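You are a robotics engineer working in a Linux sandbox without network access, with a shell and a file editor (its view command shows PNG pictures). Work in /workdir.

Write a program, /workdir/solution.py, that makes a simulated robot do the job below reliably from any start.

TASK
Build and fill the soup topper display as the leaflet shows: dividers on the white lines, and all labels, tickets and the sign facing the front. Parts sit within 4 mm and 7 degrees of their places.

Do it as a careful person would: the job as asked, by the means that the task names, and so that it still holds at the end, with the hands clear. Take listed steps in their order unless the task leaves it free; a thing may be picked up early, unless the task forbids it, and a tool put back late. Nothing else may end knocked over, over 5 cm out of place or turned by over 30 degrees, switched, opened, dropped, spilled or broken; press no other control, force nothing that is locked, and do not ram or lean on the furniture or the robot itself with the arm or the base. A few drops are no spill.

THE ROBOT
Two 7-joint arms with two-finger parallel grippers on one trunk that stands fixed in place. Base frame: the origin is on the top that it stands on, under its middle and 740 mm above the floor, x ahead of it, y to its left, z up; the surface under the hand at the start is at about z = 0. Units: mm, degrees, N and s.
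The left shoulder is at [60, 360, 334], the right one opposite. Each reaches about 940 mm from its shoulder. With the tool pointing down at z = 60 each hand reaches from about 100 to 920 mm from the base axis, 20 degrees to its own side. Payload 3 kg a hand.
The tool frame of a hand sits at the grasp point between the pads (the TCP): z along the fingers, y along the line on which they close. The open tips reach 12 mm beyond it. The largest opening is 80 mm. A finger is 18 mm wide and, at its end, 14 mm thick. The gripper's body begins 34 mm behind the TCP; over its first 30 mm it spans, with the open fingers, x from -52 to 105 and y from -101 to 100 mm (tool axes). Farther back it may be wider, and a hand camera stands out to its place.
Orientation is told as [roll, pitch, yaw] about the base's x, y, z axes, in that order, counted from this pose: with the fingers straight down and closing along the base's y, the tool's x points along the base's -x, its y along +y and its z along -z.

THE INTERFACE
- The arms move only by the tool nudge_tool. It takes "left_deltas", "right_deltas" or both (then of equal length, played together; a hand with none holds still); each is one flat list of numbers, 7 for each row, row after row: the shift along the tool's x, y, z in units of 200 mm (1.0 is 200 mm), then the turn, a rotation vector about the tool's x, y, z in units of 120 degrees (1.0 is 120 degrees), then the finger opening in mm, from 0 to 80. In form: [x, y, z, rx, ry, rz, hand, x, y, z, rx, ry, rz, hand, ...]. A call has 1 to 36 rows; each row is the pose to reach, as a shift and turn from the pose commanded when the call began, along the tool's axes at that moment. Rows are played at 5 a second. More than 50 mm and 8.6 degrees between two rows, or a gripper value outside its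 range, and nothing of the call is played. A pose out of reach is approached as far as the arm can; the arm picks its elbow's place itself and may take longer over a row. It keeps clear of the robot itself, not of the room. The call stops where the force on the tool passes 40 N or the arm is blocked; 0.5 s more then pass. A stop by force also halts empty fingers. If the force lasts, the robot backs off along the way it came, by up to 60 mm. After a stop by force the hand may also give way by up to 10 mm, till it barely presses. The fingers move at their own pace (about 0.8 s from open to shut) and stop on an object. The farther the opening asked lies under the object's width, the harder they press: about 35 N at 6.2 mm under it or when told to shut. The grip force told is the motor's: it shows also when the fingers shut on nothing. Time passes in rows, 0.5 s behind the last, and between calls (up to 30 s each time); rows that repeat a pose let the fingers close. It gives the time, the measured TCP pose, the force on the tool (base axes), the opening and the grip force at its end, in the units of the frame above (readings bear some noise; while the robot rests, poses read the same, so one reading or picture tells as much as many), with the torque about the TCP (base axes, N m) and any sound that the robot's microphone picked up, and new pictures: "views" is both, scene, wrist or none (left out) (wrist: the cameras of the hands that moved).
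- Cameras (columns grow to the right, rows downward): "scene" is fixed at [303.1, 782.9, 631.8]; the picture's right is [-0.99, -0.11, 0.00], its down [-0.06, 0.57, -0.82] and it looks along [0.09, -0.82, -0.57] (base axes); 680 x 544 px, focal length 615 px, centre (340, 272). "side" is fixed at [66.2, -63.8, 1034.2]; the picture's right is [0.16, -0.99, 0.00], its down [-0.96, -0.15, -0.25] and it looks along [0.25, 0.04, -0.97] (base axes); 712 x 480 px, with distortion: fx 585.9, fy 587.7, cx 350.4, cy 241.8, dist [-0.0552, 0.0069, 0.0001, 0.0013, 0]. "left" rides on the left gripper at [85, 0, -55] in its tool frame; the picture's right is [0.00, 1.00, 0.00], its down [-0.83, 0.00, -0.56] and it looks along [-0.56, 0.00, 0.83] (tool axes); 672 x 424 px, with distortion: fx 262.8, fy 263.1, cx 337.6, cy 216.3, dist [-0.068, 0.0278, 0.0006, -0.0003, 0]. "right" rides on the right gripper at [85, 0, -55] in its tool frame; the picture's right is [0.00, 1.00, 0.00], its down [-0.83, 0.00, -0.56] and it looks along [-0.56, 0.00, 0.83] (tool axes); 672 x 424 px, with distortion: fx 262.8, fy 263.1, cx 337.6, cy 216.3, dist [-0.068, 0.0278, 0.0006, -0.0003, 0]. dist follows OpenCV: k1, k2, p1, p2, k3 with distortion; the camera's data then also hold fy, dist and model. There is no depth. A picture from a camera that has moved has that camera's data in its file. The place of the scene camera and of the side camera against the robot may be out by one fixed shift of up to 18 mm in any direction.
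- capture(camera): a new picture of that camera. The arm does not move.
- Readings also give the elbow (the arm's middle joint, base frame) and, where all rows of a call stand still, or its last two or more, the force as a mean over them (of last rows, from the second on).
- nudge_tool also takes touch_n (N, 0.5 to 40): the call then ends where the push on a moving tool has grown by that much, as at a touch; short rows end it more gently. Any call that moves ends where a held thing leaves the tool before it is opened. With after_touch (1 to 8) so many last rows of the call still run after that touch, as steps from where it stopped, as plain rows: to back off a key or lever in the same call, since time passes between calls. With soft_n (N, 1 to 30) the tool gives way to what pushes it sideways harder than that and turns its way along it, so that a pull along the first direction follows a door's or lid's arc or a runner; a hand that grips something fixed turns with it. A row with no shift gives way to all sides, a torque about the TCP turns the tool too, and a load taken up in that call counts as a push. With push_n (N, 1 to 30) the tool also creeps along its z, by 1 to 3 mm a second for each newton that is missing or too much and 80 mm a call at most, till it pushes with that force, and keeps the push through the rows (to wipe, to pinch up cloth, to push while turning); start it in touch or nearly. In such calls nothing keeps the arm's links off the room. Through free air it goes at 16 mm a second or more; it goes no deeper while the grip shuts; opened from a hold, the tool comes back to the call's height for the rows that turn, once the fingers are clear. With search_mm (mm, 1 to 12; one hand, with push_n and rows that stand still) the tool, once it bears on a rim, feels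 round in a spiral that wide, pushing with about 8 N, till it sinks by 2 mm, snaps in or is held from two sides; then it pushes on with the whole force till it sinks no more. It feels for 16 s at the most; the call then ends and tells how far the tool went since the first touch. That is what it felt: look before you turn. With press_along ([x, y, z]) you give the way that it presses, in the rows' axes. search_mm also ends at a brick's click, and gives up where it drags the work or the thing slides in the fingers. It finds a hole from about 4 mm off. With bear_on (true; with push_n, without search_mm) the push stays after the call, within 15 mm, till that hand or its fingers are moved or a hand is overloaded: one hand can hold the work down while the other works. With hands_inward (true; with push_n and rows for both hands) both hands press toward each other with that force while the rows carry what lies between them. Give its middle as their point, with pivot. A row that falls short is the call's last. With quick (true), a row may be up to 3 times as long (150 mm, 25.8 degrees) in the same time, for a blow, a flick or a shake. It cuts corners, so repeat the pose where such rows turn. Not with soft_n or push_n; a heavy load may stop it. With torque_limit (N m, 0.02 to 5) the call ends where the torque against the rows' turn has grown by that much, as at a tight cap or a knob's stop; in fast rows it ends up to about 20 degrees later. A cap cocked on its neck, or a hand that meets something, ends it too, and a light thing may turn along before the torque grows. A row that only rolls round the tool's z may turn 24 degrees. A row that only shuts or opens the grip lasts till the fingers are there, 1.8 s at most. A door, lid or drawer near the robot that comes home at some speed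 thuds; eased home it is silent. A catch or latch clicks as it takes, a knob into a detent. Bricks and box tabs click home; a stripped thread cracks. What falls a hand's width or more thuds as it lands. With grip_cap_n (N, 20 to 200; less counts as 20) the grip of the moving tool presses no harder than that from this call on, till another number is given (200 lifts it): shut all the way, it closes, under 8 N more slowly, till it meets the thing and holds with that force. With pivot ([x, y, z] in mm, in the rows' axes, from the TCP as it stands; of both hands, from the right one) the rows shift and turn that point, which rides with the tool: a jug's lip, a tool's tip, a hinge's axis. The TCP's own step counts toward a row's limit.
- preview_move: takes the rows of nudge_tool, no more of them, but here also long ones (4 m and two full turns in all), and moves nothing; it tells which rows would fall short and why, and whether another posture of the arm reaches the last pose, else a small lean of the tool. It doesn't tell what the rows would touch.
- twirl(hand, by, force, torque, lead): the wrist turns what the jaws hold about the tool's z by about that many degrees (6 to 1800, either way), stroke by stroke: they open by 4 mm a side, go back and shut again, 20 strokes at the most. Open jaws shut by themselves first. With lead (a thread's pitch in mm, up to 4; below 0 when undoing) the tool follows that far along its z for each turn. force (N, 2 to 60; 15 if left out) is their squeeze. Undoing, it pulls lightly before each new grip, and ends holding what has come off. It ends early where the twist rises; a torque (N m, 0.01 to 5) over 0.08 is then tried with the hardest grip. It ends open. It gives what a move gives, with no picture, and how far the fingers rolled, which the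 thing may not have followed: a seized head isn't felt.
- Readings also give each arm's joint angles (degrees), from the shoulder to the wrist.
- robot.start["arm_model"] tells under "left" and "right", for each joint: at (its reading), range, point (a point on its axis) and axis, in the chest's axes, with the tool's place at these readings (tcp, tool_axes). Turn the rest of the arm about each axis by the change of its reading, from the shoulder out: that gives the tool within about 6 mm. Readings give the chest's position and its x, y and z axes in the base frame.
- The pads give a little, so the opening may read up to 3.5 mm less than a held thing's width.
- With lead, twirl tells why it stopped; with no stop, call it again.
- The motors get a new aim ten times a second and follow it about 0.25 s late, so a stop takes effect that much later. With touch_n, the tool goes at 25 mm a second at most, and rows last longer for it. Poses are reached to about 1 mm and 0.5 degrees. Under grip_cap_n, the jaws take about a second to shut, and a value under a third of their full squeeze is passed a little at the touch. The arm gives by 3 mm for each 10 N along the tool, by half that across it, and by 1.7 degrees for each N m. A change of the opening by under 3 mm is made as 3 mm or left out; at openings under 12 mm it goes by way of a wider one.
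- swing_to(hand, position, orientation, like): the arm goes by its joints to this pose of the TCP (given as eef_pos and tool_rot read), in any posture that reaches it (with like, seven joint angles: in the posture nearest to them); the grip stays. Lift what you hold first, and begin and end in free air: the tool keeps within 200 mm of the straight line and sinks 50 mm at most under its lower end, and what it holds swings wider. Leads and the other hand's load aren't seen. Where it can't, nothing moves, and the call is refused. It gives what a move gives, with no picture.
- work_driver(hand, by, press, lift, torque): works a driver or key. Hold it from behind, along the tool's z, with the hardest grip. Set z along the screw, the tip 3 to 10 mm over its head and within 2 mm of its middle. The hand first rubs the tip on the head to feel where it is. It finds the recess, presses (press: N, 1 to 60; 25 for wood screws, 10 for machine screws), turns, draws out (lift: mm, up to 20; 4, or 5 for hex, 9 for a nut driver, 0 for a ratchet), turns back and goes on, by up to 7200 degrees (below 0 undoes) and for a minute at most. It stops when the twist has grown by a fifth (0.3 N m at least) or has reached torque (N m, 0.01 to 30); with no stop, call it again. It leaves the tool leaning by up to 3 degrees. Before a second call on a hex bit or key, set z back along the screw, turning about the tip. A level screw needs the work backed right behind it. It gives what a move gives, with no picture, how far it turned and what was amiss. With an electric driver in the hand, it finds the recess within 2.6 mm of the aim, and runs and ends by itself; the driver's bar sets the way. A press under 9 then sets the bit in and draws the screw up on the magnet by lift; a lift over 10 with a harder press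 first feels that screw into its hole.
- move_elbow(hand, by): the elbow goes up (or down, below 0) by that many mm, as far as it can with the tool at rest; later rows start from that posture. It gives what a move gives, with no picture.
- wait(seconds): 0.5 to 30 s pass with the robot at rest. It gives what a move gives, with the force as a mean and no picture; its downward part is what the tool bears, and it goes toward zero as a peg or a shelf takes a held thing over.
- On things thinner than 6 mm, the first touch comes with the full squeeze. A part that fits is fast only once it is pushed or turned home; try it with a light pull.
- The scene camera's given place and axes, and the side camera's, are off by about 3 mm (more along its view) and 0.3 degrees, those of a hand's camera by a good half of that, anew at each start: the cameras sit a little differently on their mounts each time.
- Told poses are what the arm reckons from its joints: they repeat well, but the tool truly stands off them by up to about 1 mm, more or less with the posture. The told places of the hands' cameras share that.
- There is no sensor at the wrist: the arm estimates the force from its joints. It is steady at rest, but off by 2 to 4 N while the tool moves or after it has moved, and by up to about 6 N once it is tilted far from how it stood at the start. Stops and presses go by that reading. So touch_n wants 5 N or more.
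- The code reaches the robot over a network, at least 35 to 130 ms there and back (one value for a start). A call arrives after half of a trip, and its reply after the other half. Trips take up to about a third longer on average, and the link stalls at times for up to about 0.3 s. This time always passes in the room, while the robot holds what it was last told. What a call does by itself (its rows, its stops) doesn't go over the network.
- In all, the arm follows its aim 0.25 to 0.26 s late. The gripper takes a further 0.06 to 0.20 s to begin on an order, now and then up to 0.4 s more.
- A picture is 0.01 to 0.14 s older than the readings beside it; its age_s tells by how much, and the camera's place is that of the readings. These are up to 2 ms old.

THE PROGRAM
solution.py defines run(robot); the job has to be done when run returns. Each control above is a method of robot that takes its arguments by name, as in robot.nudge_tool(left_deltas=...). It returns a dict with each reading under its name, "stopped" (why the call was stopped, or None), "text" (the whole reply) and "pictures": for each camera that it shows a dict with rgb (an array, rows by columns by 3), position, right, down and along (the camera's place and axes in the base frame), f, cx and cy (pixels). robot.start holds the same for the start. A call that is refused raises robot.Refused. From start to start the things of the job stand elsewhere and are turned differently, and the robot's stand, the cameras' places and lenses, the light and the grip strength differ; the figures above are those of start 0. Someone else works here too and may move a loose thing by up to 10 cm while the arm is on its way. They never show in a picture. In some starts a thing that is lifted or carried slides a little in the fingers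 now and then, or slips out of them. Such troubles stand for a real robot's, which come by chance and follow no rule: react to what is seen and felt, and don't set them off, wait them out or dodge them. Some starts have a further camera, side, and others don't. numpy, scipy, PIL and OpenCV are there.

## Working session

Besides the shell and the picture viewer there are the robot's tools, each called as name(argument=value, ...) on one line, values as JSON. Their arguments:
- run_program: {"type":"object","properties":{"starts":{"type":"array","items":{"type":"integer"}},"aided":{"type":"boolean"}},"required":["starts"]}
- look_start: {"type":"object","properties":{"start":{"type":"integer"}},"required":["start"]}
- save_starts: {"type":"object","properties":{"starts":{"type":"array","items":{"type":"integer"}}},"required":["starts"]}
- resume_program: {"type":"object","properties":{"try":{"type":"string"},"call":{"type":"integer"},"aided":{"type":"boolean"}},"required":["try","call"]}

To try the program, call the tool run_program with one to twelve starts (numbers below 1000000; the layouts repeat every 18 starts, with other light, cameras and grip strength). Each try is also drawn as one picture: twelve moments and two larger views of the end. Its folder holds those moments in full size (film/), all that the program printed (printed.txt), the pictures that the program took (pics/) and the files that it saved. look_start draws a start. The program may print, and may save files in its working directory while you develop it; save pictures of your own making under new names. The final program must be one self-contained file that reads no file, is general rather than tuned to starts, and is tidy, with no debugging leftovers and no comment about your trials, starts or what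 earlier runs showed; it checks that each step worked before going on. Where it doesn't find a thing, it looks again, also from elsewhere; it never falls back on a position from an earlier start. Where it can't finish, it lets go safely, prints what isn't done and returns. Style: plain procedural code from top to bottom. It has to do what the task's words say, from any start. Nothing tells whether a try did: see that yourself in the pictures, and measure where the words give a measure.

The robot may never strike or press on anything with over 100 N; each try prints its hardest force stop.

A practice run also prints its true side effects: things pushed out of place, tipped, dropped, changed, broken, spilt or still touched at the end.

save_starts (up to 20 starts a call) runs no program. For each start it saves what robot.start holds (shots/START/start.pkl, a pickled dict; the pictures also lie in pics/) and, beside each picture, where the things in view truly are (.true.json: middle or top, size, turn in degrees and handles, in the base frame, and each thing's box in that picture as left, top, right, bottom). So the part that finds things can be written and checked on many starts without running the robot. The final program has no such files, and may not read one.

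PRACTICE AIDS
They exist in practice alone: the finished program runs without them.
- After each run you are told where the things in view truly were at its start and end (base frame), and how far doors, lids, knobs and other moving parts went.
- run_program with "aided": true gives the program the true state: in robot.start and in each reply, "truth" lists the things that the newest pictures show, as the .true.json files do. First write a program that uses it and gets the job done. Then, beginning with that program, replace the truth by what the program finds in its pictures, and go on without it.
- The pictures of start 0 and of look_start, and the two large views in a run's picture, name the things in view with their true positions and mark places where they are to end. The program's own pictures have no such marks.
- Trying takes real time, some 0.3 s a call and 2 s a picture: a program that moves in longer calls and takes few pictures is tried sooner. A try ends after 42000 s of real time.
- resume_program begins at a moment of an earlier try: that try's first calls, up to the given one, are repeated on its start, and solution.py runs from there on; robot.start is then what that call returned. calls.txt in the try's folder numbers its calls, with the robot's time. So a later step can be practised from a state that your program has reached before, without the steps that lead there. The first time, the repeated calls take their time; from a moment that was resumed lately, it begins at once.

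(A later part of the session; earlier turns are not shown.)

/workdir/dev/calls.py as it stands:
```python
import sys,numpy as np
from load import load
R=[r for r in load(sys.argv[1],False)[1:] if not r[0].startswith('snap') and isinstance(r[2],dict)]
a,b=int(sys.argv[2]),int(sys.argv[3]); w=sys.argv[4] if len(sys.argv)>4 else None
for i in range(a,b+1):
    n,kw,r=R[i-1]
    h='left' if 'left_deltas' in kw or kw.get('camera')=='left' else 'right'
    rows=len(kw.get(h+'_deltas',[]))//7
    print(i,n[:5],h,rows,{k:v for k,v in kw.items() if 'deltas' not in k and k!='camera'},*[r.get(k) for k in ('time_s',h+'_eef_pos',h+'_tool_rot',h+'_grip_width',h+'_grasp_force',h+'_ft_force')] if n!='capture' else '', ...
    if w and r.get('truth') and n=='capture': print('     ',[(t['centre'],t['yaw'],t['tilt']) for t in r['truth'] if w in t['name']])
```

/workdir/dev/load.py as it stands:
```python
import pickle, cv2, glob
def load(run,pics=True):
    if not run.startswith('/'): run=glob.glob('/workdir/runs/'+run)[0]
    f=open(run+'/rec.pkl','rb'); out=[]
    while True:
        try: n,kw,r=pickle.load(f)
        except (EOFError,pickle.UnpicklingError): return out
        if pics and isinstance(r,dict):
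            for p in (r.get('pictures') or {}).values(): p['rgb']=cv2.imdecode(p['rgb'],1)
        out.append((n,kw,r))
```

```bash
cd /workdir && cat dev/p4*.py
```

```text
# ---------------------------------------------------------------- seeing

STANDING = (25, 25, 0.8, 0.2, 0.2, 20)  # how far x, y, z and the three angles may be from the guess
FILL = {"wood": 15, "dark": 11, "paper": 31}  # pixels: print and small parts are closed over
BLUR = {"paper": 2.0, "white": 1.2}  # pixels: faint colours are taken from more of them


def grey_of(rgb):
    """The colour that grey has in a picture, which is mostly bench."""
    pixels = rgb[::4, ::4].reshape(-1, 3) + 1.0
    return np.median(pixels / pixels.mean(1, keepdims=True), 0)


def finger_solids(opening):
    """The parts of the hand that its camera sees."""
    inner = opening / 2
    return [box((-x, x), (side * (inner + y0), side * (inner + y1)), zs, step=100)
            for x, y0, y1, zs in ((10, 0, 15, (-9, 12.5)), (11, 3, 22, (-22, -8)), (12, 8, 30, (-40, -20)))
            for side in (1, -1)] + [box((-16, 16), (-100, 100), (-70, -34), step=100)]


def told_camera(picture):
    camera = frame(picture["position"])
    camera[:3, :3] = Rotation.from_matrix(np.c_[picture["right"], picture["down"], picture["along"]]).as_matrix()
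    return camera


def make_view(cell, hand, picture):
    told, opening = told_camera(picture), cell.readings[hand + "_grip_width"]
    grey = cell.grey.setdefault(hand, grey_of(picture["rgb"]))
    return Record(
        hand=hand, rgb=picture["rgb"], gain=np.float32(1 / (grey * np.median(picture["rgb"][::4, ::4]))),
        told=told, camera=told @ cell.correction[hand], tool=told @ np.linalg.inv(cell.mount[hand]),
        lens=(picture["f"], picture.get("fy", picture["f"]), picture["cx"] - 0.5, picture["cy"] - 0.5),
        dist=picture.get("dist", (0,) * 5), opening=opening, fingers=finger_solids(opening), evidence={})


def look(cell, hand):
    return make_view(cell, hand, cell.robot.capture(camera=hand)["pictures"][hand])


def project(view, points, camera=None):
    """Pixels of points in the base frame; points behind the camera land far outside."""
    camera = view.camera if camera is None else camera
    local = (points - camera[:3, 3]) @ camera[:3, :3]
    depth = np.maximum(local[..., 2], 1e-3)
    x, y = np.clip(local[..., 0] / depth, -3, 3), np.clip(local[..., 1] / depth, -3, 3)
    (fx, fy, cx, cy), (k1, k2, p1, p2, k3) = view.lens, view.dist
    r = x * x + y * y
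    scale = np.maximum(1 + r * (k1 + r * (k2 + r * k3)), 0.7)
    x, y = x * scale + 2 * p1 * x * y + p2 * (r + 2 * x * x), y * scale + p1 * (r + 2 * y * y) + 2 * p2 * x * y
    return np.stack([fx * x + cx, fy * y + cy], -1)


def sample(image, pixels, method=cv2.INTER_LINEAR):
    pixels = np.asarray(pixels, np.float32)
    return cv2.remap(image, pixels[..., 0], pixels[..., 1], method)


def evidence(view, colour):
    """For each pixel, from 0 to 1: how much it looks like the colour."""
    if colour not in view.evidence:
        rgb = cv2.GaussianBlur(view.rgb * view.gain, (0, 0), BLUR.get(colour, 0.8))
        hue, saturation, value = cv2.split(cv2.cvtColor(rgb, cv2.COLOR_RGB2HSV))
        warmth = (rgb[..., 0] - rgb[..., 2]) / (value + 0.01)
        if colour in HUES:
            middle, leeway, least = HUES[colour]
            terms = [(leeway - np.abs(wrap(hue - middle))) / 4, (saturation - least) / 0.1, (value - 0.12) / 0.08]
        elif colour == "paper":
            terms = [(warmth - 0.035) / 0.03, (0.16 - saturation) / 0.05, (value - 0.7) / 0.2]
        elif colour == "white":  # bright, or in shade warmer than the grey around it with its glow from other things
            grey = np.float32(saturation < 0.16)
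            glow = cv2.blur(grey * np.maximum(warmth, 0), (121, 121)) / (cv2.blur(grey, (121, 121)) + 0.15)
            terms = [(warmth - glow - 0.018) / 0.02 + np.maximum(value - 1.35, 0) / 0.2,
                     (0.22 - saturation) / 0.08, (value - 0.4) / 0.2]
        else:
            around = cv2.morphologyEx(value, cv2.MORPH_CLOSE, np.ones((45, 45)))
            terms = [(0.72 - value / (around + 0.01)) / 0.2, (0.85 - value) / 0.2, (0.25 - saturation) / 0.1]
        found = np.uint8(255 * np.prod(np.clip(np.array(terms) + 0.5, 0, 1), 0))
        filled = cv2.getStructuringElement(cv2.MORPH_ELLIPSE, (FILL.get(colour, 1),) * 2)
        view.evidence[colour] = cv2.morphologyEx(found, cv2.MORPH_CLOSE, filled)
    return view.evidence[colour] / np.float32(255)


def open_area(cell, view, thing, place):
    """1 where the picture can tell about a thing at that place, 0 where something else is in the way."""
    area = np.ones(view.rgb.shape[:2], np.float32)
    area[-24:] = 0
    eye = view.camera[:3, 3]
    covers = [(view.fingers, view.tool)]
    for other in others(cell, thing, cell.base, cell.block):
        nearer = np.linalg.norm(apply(other.pose, other.kind.middle) - eye) < np.linalg.norm(place - eye)
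        alike = other.kind.colour == thing.kind.colour or thing.kind is DIVIDER
        if alike or other.on is thing or (nearer and other is not cell.leaflet):
            covers.append((other.kind.solids, other.pose))
    for solids, pose in covers:
        for solid in solids:
            points = apply(pose, np.r_[solid.corners, solid.edges[:, :3]])
            points = points[(points - eye) @ view.camera[:3, 2] > 5]
            if len(points):
                hull = cv2.convexHull(np.int32(np.round(project(view, points))))
                cv2.fillConvexPoly(area, hull, 0)
                cv2.polylines(area, [hull], True, 0, 3)
    return area


def pixel_scale(view, points, normals):
    """How many pixels a square millimetre of surface covers at each point."""
    rays = view.camera[:3, 3] - points
    return np.maximum((rays * normals).sum(-1), 0) / np.linalg.norm(rays, axis=-1) ** 3 * view.lens[0] ** 2


def coverage(views, images, kind, poses, count=600):
    """For each pose, the sum of the images over the pixels that the thing's colour would cover."""
    spots, turned = kind.spots[:count], poses[:, :3, :3].transpose(0, 2, 1)
    points, normals = spots[:, :3] @ turned + poses[:, None, :3, 3], spots[:, 3:6] @ turned
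    total = sum(sample(image, project(view, points)) * pixel_scale(view, points, normals)
                for view, image in zip(views, images))
    return total @ spots[:, 6] * len(kind.spots) / len(spots)


def votes(cell, views, thing, place):
    """Images that are 1 on the thing's colour, -1 beside it, and 0 where nothing can be told."""
    return [(2 * evidence(view, thing.kind.colour) - 1) * open_area(cell, view, thing, place) for view in views]


def colour_match(cell, views, thing, pose):
    """The share of the thing's pixels that have its colour, and how many pixels can be seen."""
    spots, found, seen = thing.kind.spots, 0.0, 0.0
    points, normals = apply(pose, spots[:, :3]), spots[:, 3:6] @ pose[:3, :3].T
    for view in views:
        pixels, area = project(view, points)[None], open_area(cell, view, thing, apply(pose, thing.kind.middle))
        sizes = spots[:, 6] * pixel_scale(view, points, normals) * sample(area, pixels)[0]
        sizes *= in_sight(cell, view, thing, points)
        found, seen = found + sizes @ sample(evidence(view, thing.kind.colour), pixels)[0], seen + sizes.sum()
    return found / max(seen, 1.0), seen


def climb(views, images, kind, pose, anchor, steps, rounds=3):
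    """Shift and turn a pose about the anchor's axes, in ever finer steps, to the best coverage."""
    moves = grid(*[(0, -step, step) if step else (0,) for step in steps])
    for _ in range(rounds):
        for _ in range(8):
            shifts = frame(moves[:, :3], moves[:, 3:])
            poses = anchor @ shifts @ np.linalg.inv(anchor) @ pose
            scores = coverage(views, images, kind, poses)
            best = int(np.argmax(scores))
            pose, anchor = poses[best], anchor @ shifts[best]
            if best == 0:
                break
        moves = moves / 2
    return scores[best], pose


def best_turn(views, images, kind, pose):
    """The best of all turns of a thing about the vertical, each shifted to where it fits best."""
    for step in (max(8, kind.size.max() / 10), 3):
        centre = frame(apply(pose, kind.middle))
        moves = grid((0, -step, step), (0, -step, step), (0,), (0,), (0,), np.arange(0, 360, 15))
        poses = centre @ frame(moves[:, :3], moves[:, 3:]) @ np.linalg.inv(centre) @ pose
        pose = poses[np.argmax(coverage(views, images, kind, poses))]
        score, pose = climb(views, images, kind, pose, frame(apply(pose, kind.middle)), (step, step, 0, 0, 0, 8), 2)
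    return score, pose


def tumble(views, images, kind, pose, rounds):
    """Shift and turn a pose at random about every axis, ever less, to the best coverage."""
    chance, sizes = np.random.default_rng(1), np.array([4.0, 4, 5, 10, 10, 10])
    for _ in range(rounds):
        moves = chance.normal(size=(40, 6)) * sizes * np.linspace(0, 1.3, 40)[:, None]
        centre = frame(apply(pose, kind.heart))
        poses = centre @ frame(moves[:, :3], moves[:, 3:]) @ np.linalg.inv(centre) @ pose
        scores = coverage(views, images, kind, poses, 200)
        pose, sizes = poses[np.argmax(scores)], sizes * 0.93
    return scores.max(), pose


def likely_places(cell, views, thing, height, region, count):
    """The places in a region (least and most x and y) where the thing's colour gathers."""
    xs, ys = np.arange(*region[0], 5.0), np.arange(*region[1], 5.0)
    points = grid(xs, ys, (height,)).reshape(len(xs), len(ys), 3)
    found, seen = 0, 0
    for view in views:
        area, pixels = open_area(cell, view, thing, view.camera[:3, 3]), project(view, points)
        found = found + sample(evidence(view, thing.kind.colour) * area, pixels)
        seen = seen + sample(area, pixels)
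    share = cv2.GaussianBlur(np.float32(found / (seen + 0.5)), (0, 0), np.median(thing.kind.size) / 20)
    peaks = np.argwhere((share >= cv2.dilate(share, np.ones((7, 7)))) & (share > 0.08))
    return [points[i, j] for i, j in sorted(peaks, key=lambda p: -share[p[0], p[1]])[:count]]


def hidden(eye, points, solids, pose, grow):
    """Which points lie behind one of the solids, as seen from the eye."""
    eye, rays = (eye - pose[:3, 3]) @ pose[:3, :3], (points - eye) @ pose[:3, :3]
    covered = np.zeros(len(points), bool)
    for solid in solids:
        normals = solid.planes[:, :3]
        rate = rays @ normals.T
        rate[np.abs(rate) < 1e-9] = 1e-9
        reach = (solid.planes[:, 3] + grow - normals @ eye) / rate
        covered |= np.where(rate < 0, reach, 0).max(1) < np.minimum(np.where(rate > 0, reach, 1).min(1), 1)
    return covered


def in_sight(cell, view, thing, points):
    """Which points of a thing are in the picture, with nothing else before them."""
    height, width = view.rgb.shape[:2]
    pixels = project(view, points)
    keep = (pixels > 6).all(1) & (pixels < (width - 6, height - 8)).all(1)
    covers = [(view.fingers, view.tool, 0.5)] + [(other.kind.solids, other.pose, 1.2) for other in others(cell, thing)]
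    for solids, place, grow in covers:
        keep[keep] = ~hidden(view.camera[:3, 3], points[keep], solids, place, grow)
    return keep


def print_misfit(cell, views, thing, pose):
    """By how much the ink on a thing's front and back differs from the ink that this pose would show."""
    (x0, x1, y0, y1, z0, z1), error, total = thing.kind.bounds[0], 0.0, 50.0
    across, up = grid(np.linspace(-0.42, 0.42, 22), np.linspace(0.04, 0.96, 40)).T
    for side, patches in zip((-1, 1), thing.kind.prints):
        points = apply(pose, np.c_[np.full(len(up), side * x1), across * (y1 - y0), z0 + up * (z1 - z0)])
        wanted = np.zeros(len(up))
        for half, low, high, density in patches:
            wanted[(np.abs(across) < half) & (up > low) & (up < high)] = density
        for view in views:
            ray = view.camera[:3, 3] - points.mean(0)
            facing = side * pose[:3, 0] @ unit(ray)
            keep = in_sight(cell, view, thing, points)
            if facing > 0.25 and (keep & (wanted == 0)).sum() > 60:
                colours = sample(view.rgb * view.gain, project(view, points[keep])[None])[0]
                plain = np.median(colours[wanted[keep] == 0], 0)
                ink = np.clip(1.5 * np.abs(colours - plain).sum(1) / (plain.sum() + 0.3), 0, 1)
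                weight = (facing * 200 / np.linalg.norm(ray)) ** 2
                error += weight * np.sum((ink - wanted[keep]) ** 2 - (ink - ink.mean()) ** 2)
                total += weight * keep.sum()
    return error / total


def outline(cell, view, thing, pose):
    """The edge points of a thing that the view can show, each with its lit side to the left.

    Of a held thing, which is close to the camera, the creases between its faces count too."""
    edges, eye = thing.kind.edges.copy(), view.camera[:3, 3]
    points = apply(pose, edges[:, :3])
    rays = unit(eye - points) @ pose[:3, :3]
    first = ((edges[:, 6:9] * rays).sum(1) > 0.02) & (edges[:, 12] > 0)
    second = ((edges[:, 9:12] * rays).sum(1) > 0.02) & (edges[:, 13] > 0)
    crease = first & second & ((edges[:, 6:9] * edges[:, 9:12]).sum(1) < 0.5) & (thing.hand == view.hand)
    upper = edges[:, 9:12] @ pose[2, :3] > edges[:, 6:9] @ pose[2, :3]
    edges[np.where(crease, upper, second), 3:6] *= -1
    keep = (first != second) | crease
    keep[keep] = ~hidden(eye, points[keep], thing.kind.solids, pose, -0.5)
    keep[keep] = in_sight(cell, view, thing, points[keep])
    return edges[keep]


def edge_normals(view, edges, pose):
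    points = apply(pose, edges[:, :3])
    pixels = project(view, points)
    along = unit(project(view, points + 0.1 * edges[:, 3:6] @ pose[:3, :3].T) - pixels)
    return pixels, along, np.c_[-along[:, 1], along[:, 0]]


def edge_slopes(view, edges, pose, offsets):
    """How steeply the tint falls off at each offset, in steps of half a pixel, across each edge point."""
    pixels, along, normal = edge_normals(view, edges, pose)
    lines = pixels[:, None] + normal[:, None] * offsets[None, :, None]
    image = view.rgb * view.gain
    profile = sum(sample(image, lines + k * along[:, None], cv2.INTER_CUBIC) for k in (-1, 0, 1)) / 3
    return pixels, normal, -2 * gaussian_filter1d((profile * edges[:, None, 14:17]).sum(-1), 1.2, axis=1, order=1)


def edge_weights(slope):
    """From 0 to 1: how much of an edge a slope is; one that is darker on its lit side counts half."""
    return np.clip(slope / 0.1, 0, 1) + np.clip(-slope / 0.2, 0, 0.5)


def find_edges(view, edges, pose, reach, either=False):
    """Search across each edge point; gives the pixels found, the normals there and their weights.

    With either, edges that are darker on their lit side are found too."""
    offsets = np.arange(-reach - 2.5, reach + 2.51, 0.5)
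    pixels, normal, slope = edge_slopes(view, edges, pose, offsets)
    size = np.maximum(slope, -0.5 * slope) if either else slope
    peaks = np.where(size >= maximum_filter1d(size, 3, axis=1), size, 0)
    best = (peaks * np.exp(-0.5 * (offsets / reach) ** 2))[:, 4:-4].argmax(1) + 4
    rows = np.arange(len(edges))
    before, peak, after = size[rows, best - 1], peaks[rows, best], size[rows, best + 1]
    offset = offsets[best] + np.clip(0.25 * (before - after) / np.minimum(before - 2 * peak + after, -1e-6), -0.3, 0.3)
    return pixels + normal * offset[:, None], normal, np.where(peak > 0.025, edge_weights(slope[rows, best]), 0)


def fit(cell, views, thing, guess, spread, anchor=None, reaches=(6, 4, 2.5, 1.5, 1.5), start=np.zeros(6)):
    """Fit a thing's edges to the pictures; gives its pose and the share of its edges that were found.

    spread tells how far it may be from the guess, along and about the axes of the anchor.
    A seventh unknown is by how many pixels blur makes the lit faces swell."""
    anchor = frame(guess[:3, 3]) if anchor is None else anchor
    local = np.linalg.inv(anchor) @ guess
    state, prior, support = np.r_[start, 0.0], 1 / np.square([*spread, 0.5]), 0.0
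    for k, reach in enumerate(reaches):
        trials = state[:6] + np.r_[np.zeros((1, 6)), 0.01 * np.eye(6)]
        trials = anchor @ frame(trials[:, :3], trials[:, 3:]) @ local
        if k % 2 == 0:
            outlines = [(view, outline(cell, view, thing, trials[0])) for view in views]
            outlines = [(view, edges) for view, edges in outlines if len(edges)]
        if sum(len(edges) for _, edges in outlines) < 6:
            return guess, 0.0
        errors, weights = [], []
        for view, edges in outlines:
            pixels, normal, weight = find_edges(view, edges, trials[0], reach, thing.hand == view.hand)
            errors.append([((project(view, apply(trial, edges[:, :3])) - pixels) * normal).sum(1) for trial in trials])
            weights.append(weight)
        errors, weights = np.hstack(errors), np.concatenate(weights)
        slopes = np.c_[(errors[1:] - errors[0]).T / 0.01, np.ones(len(weights))]
        errors, step = errors[0] + state[6], np.zeros(7)
        for scale in (reach, reach / 2, reach / 4, reach / 4):
            trust = weights / (1 + ((errors + slopes @ step) / scale) ** 2) / 0.5 ** 2
            step = -np.linalg.solve(slopes.T * trust @ slopes + np.diag(prior), slopes.T * trust @ errors + prior * state)
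        state += step
        worth = np.concatenate([edges[:, 17] for _, edges in outlines])
        support = (worth * np.minimum(1.2 * weights, 1)) @ (np.abs(errors + slopes @ step) < 1) / worth.sum()
    fit.swell = state[6]  #dev
    return anchor @ frame(state[:3], state[3:6]) @ local, support


def best_shifts(cell, view, thing, guess, anchor, axes):
    """For a grid of shifts and turns about the anchor's axes: how well the edges then meet the picture's."""
    edges, offsets, moves = outline(cell, view, thing, guess), np.arange(-60, 60.1, 0.5), grid(*axes)
    if len(edges) < 6:
        return moves[:1]
    pixels, normal, slope = edge_slopes(view, edges, guess, offsets)
    strength = gaussian_filter1d(edge_weights(slope), 2.5, axis=1) * edges[:, 17:18]
    poses = anchor @ frame(moves[:, :3], moves[:, 3:]) @ np.linalg.inv(anchor) @ guess
    moved = project(view, edges[:, :3] @ poses[:, :3, :3].transpose(0, 2, 1) + poses[:, None, :3, 3])
    index = np.clip(np.round(2 * (((moved - pixels) * normal).sum(-1) - offsets[0])), 0, len(offsets) - 1)
    scores = strength[np.arange(len(edges)), index.astype(int)].sum(1)
    best = []
    for _ in range(3):
        best.append(moves[np.argmax(scores)])
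        scores[np.linalg.norm(moves - best[-1], axis=1) < 3] = 0
    return best


def search(cell, views, thing, region, count):
    """The upright pose on the bench that explains the pictures best."""
    best = (0.0, None)
    height = np.average(thing.kind.spots[:, 2], weights=thing.kind.spots[:, 6])
    for place in likely_places(cell, views, thing, height, region, count):
        images, pose = votes(cell, views, thing, place), frame((*place[:2], 0))
        if thing.kind is LEAFLET:
            found = climb(views, images, thing.kind, pose, frame(place), (30, 30, 0, 0, 0, 6), 4)
        else:
            found = best_turn(views, images, thing.kind, pose)
        best = max(best, found, key=lambda pair: pair[0])
    return best[1]


def same_place(kind, first, second):
    """Whether a thing's coloured part takes up about the same room in two poses."""
    first, second = [apply(pose, kind.solids[0].corners) for pose in (first, second)]
    return cKDTree(first).query(second)[0].max() < 8


def search_all_ways(cell, views, thing, region, guesses):
    """The few poses, standing, lying or leaning, in which a thing covers its colour in the pictures best."""
    kind, starts = thing.kind, list(guesses)
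    turns = np.tile(np.eye(4), (500, 1, 1))
    turns[:, :3, :3] = Rotation.random(500, 2).as_matrix()
    turns = turns @ frame(-kind.heart)
    for height in (5, 20, 35, 55, 80, 110):
        for place in likely_places(cell, views, thing, height, region, 2):
            poses = frame(place) @ turns
            scores = coverage(views, votes(cell, views, thing, place), kind, poses, 100)
            starts += list(poses[np.argsort(-scores)[:2]])
    for rounds, count in ((8, 10), (30, 5)):
        found = [tumble(views, votes(cell, views, thing, apply(pose, kind.heart)), kind, pose, rounds)
                 for pose in starts]
        starts = []
        for score, pose in sorted(found, key=lambda pair: -pair[0]):
            if score > 0 and len(starts) < count and not any(same_place(kind, pose, other) for other in starts):
                starts.append(pose)
    return starts
```

```bash
cd /workdir && grep "move ended" runs/017_start10/log.txt | tail -4 | cut -c1-260; grep "move ended" runs/017_start13/log.txt | tail -3 | cut -c1-260; python3 dev/calls.py 017_start10 430 437 | cut -c1-220; python3 dev/calls.py 017_start13 553 560 | cut -c1-220; cat dev/rec.py
```

```text
[436]    move ended right 129.1 68.8 [499.0, -633.3, 190.0, 0.0, -12.0, 100.0] [-16.7, -14.8, -14.9, 160.4, 14.2, 29.2, -74.6] [-0.4, 0.6, -0.3]
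[441]    move ended right 129.7 68.2 [499.0, -633.3, 190.0, 0.0, -12.0, 100.0] [-15.3, -14.8, -16.5, 160.4, 13.0, 29.3, -74.5] [-1.5, -0.2, 0.7]
[446]    move ended right 130.5 69.0 [499.0, -633.3, 190.0, 0.0, -12.0, 100.0] [-14.1, -15.2, -17.9, 160.6, 12.4, 29.2, -73.2] [-1.0, 0.1, 0.2]
[451]    move ended right 131.3 70.2 [499.0, -633.3, 190.0, 0.0, -12.0, 100.0] [-13.4, -15.5, -18.7, 161.0, 11.5, 28.7, -71.4] [-0.6, -0.1, -0.8]
[579]    move ended right 71.9 51.8 [482.7, -574.5, 190.0, 0.0, -12.0, 100.0] [-10.8, -8.1, -10.3, 152.2, -3.1, 34.9, -68.0] [-0.1, -1.4, -0.2]
[584]    move ended right 71.6 53.0 [482.7, -574.5, 190.0, 0.0, -12.0, 100.0] [-11.0, -8.6, -9.7, 153.0, -6.0, 33.4, -64.6] [0.0, -0.8, 0.9]
[585]    move ended right 7.6 2.6 [520.0, -422.0, 500.0, 0.0, 0.0, 0.0] [-10.9, -16.4, 1.3, 111.4, 2.2, 85.6, -11.5] [-0.2, -1.5, -1.4]
430 swing right 0 {'hand': 'right', 'position': [523.4, -502.0, 200.3], 'orientation': [-0.2, -0.1, 14.5], 'like': [-14.824013034207505, 0.7637921299829928, -2.100000000000001, 139.39860616110133, -0.20113172161604678, 3
431 previ right 5 {} None None None None None None 
432 nudge right 9 {} 746.0 [357.4, -511.3, 190.3] [0.0, -12.1, -0.1] 0.0 22.2 [-0.2, -0.2, -0.5] 
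433 captu right 0 {} 
434 swing right 0 {'hand': 'right', 'position': [357.4, -511.3, 190.3], 'orientation': [0.0, -12.1, -0.1], 'like': [-26.401751584546872, -27.101929170412266, -0.8999999999999904, 173.53419786415483, 12.79636697812944, 23
435 previ right 5 {} None None None None None None 
436 nudge right 18 {} 749.8 [401.8, -548.4, 189.9] [0.1, -12.0, 31.2] 0.0 22.0 [-0.4, 0.6, -0.3] stopped in row 7 (right hand): the force on the tool passed its limit 
437 previ right 5 {} None None None None None None 
553 captu right 0 {} 
554 nudge right 6 {} 990.0 [535.0, -466.7, 200.3] [-0.1, 0.0, 45.0] 17.0 0.1 [-1.0, -2.1, 0.7] 
555 previ right 5 {} None None None None None None 
556 nudge right 12 {} 993.2 [428.2, -453.4, 190.2] [-0.1, 10.2, 0.1] 17.0 0.0 [0.4, -1.0, 1.6] 
557 captu right 0 {} 
558 previ right 5 {} None None None None None None 
559 nudge right 18 {} 996.0 [453.8, -509.6, 188.6] [-1.4, 0.1, 49.4] 17.0 0.0 [0.7, -1.1, 0.8] stopped in row 11 (right hand): the force on the tool passed its limit
560 previ right 5 {} None None None None None None 
# development only: records every call of a try
import pickle as _pickle, time as _time
class _Rec:
    def __init__(s, robot):
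        s._r=robot; s.start=robot.start; s.Refused=robot.Refused; s._f=open('rec.pkl','wb'); s.n=0; s.truth=robot.start.get('truth'); s._put('start',{},robot.start)
    def _put(s,name,kw,r):
        if isinstance(r,dict) and r.get('pictures'):
            r=dict(r); r['pictures']={k:{**p,'rgb':cv2.imencode('.png',p['rgb'],[cv2.IMWRITE_PNG_COMPRESSION,1])[1]} for k,p in r['pictures'].items()}
        _pickle.dump((name,kw,r),s._f); s._f.flush()
    def __getattr__(s,name):
        def call(**kw):
            try: r=getattr(s._r,name)(**kw)
            except s.Refused as e:
                s._put(name,kw,'refused: '+str(e)); log('REFUSED',name,str(e)[:200]); raise
            s.n+=1
            if r.get('truth'): s.truth=r['truth']
            s._put(name,kw,r)
            if r.get('stopped'): log('   stop:',r['stopped'][:150])
            for l in r['text'].split('\n'):
                if name!='preview_move' and ('reach' in l or 'hear' in l or 'sound' in l.lower()): log('   text:',l[:200])
            return r
        return call
_log=[None,None]
def log(*a):
    if _log[0] is None: _log[0]=open('log.txt','w')
    a=[np.round(x,1).tolist() if isinstance(x,(np.ndarray,float)) else x for x in a]
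    print('[%d]'%(_log[1].n if _log[1] else 0),*a,file=_log[0],flush=True)
_run=run
def run(robot):
    import traceback
    _log[1]=_Rec(robot); t=_time.process_time()
    try: _run(_log[1])
    except Exception:
        log(traceback.format_exc()); print(traceback.format_exc()[-400:])
    log('cpu',_time.process_time()-t)
def yaw(p): return float(np.degrees(np.arctan2(p[1,0],p[0,0])))
def vec(T): return np.r_[T[:3,3],Rotation.from_matrix(T[:3,:3]).as_rotvec(degrees=True)]
def err(cell,thing,pose):
    T=getattr(cell.robot,'truth',None) or []; w=thing.name.split(); c=apply(pose,thing.kind.middle)
    T=[t for t in T if w[0] in t['name'] and w[-1] in t['name']]
    if not T: return ''
    t=min(T,key=lambda t:np.linalg.norm(t['centre']-c)); d=wrap(yaw(pose)-t['yaw']-90)
    if thing.kind is DIVIDER: d=wrap(2*d)/2
    return 'ERR %s %.1f tilt %.1f/%s'%(np.round(c-t['centre'],1).tolist(),d,np.degrees(np.arccos(min(1,pose[2,2]))),t['tilt'])
def _snap(name):
    f=globals()[name]
    def g(cell,views,thing,*a,**k):
        view=views[-1] if isinstance(views,list) else views
        ix=lambda t:None if t is None else [o is t for o in cell.things].index(True)
        st=dict(things=[(t.name,t.pose,ix(t.on),t.place,t.hand,t.in_tool,t.grip and dict(vars(t.grip)),{q:getattr(t,q) for q in ('last_pose',) if hasattr(t,q)}) for t in cell.things],thing=ix(thing),
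                correction=dict(cell.correction),grey=dict(cell.grey),hand=view.hand,bench=cell.bench_middle,args=(a,k),views=[(v.number,v.camera) for v in (views if isinstance(views,list) else [views])])
        _log[1]._put('snap:'+name,st,None)
        return f(cell,views,thing,*a,**k)
    globals()[name]=g
for _n in ('locate','locate_load','find_anyhow'): _snap(_n)
_look=look
def look(cell,hand):
    v=_look(cell,hand); v.number=_log[1].n; return v
```

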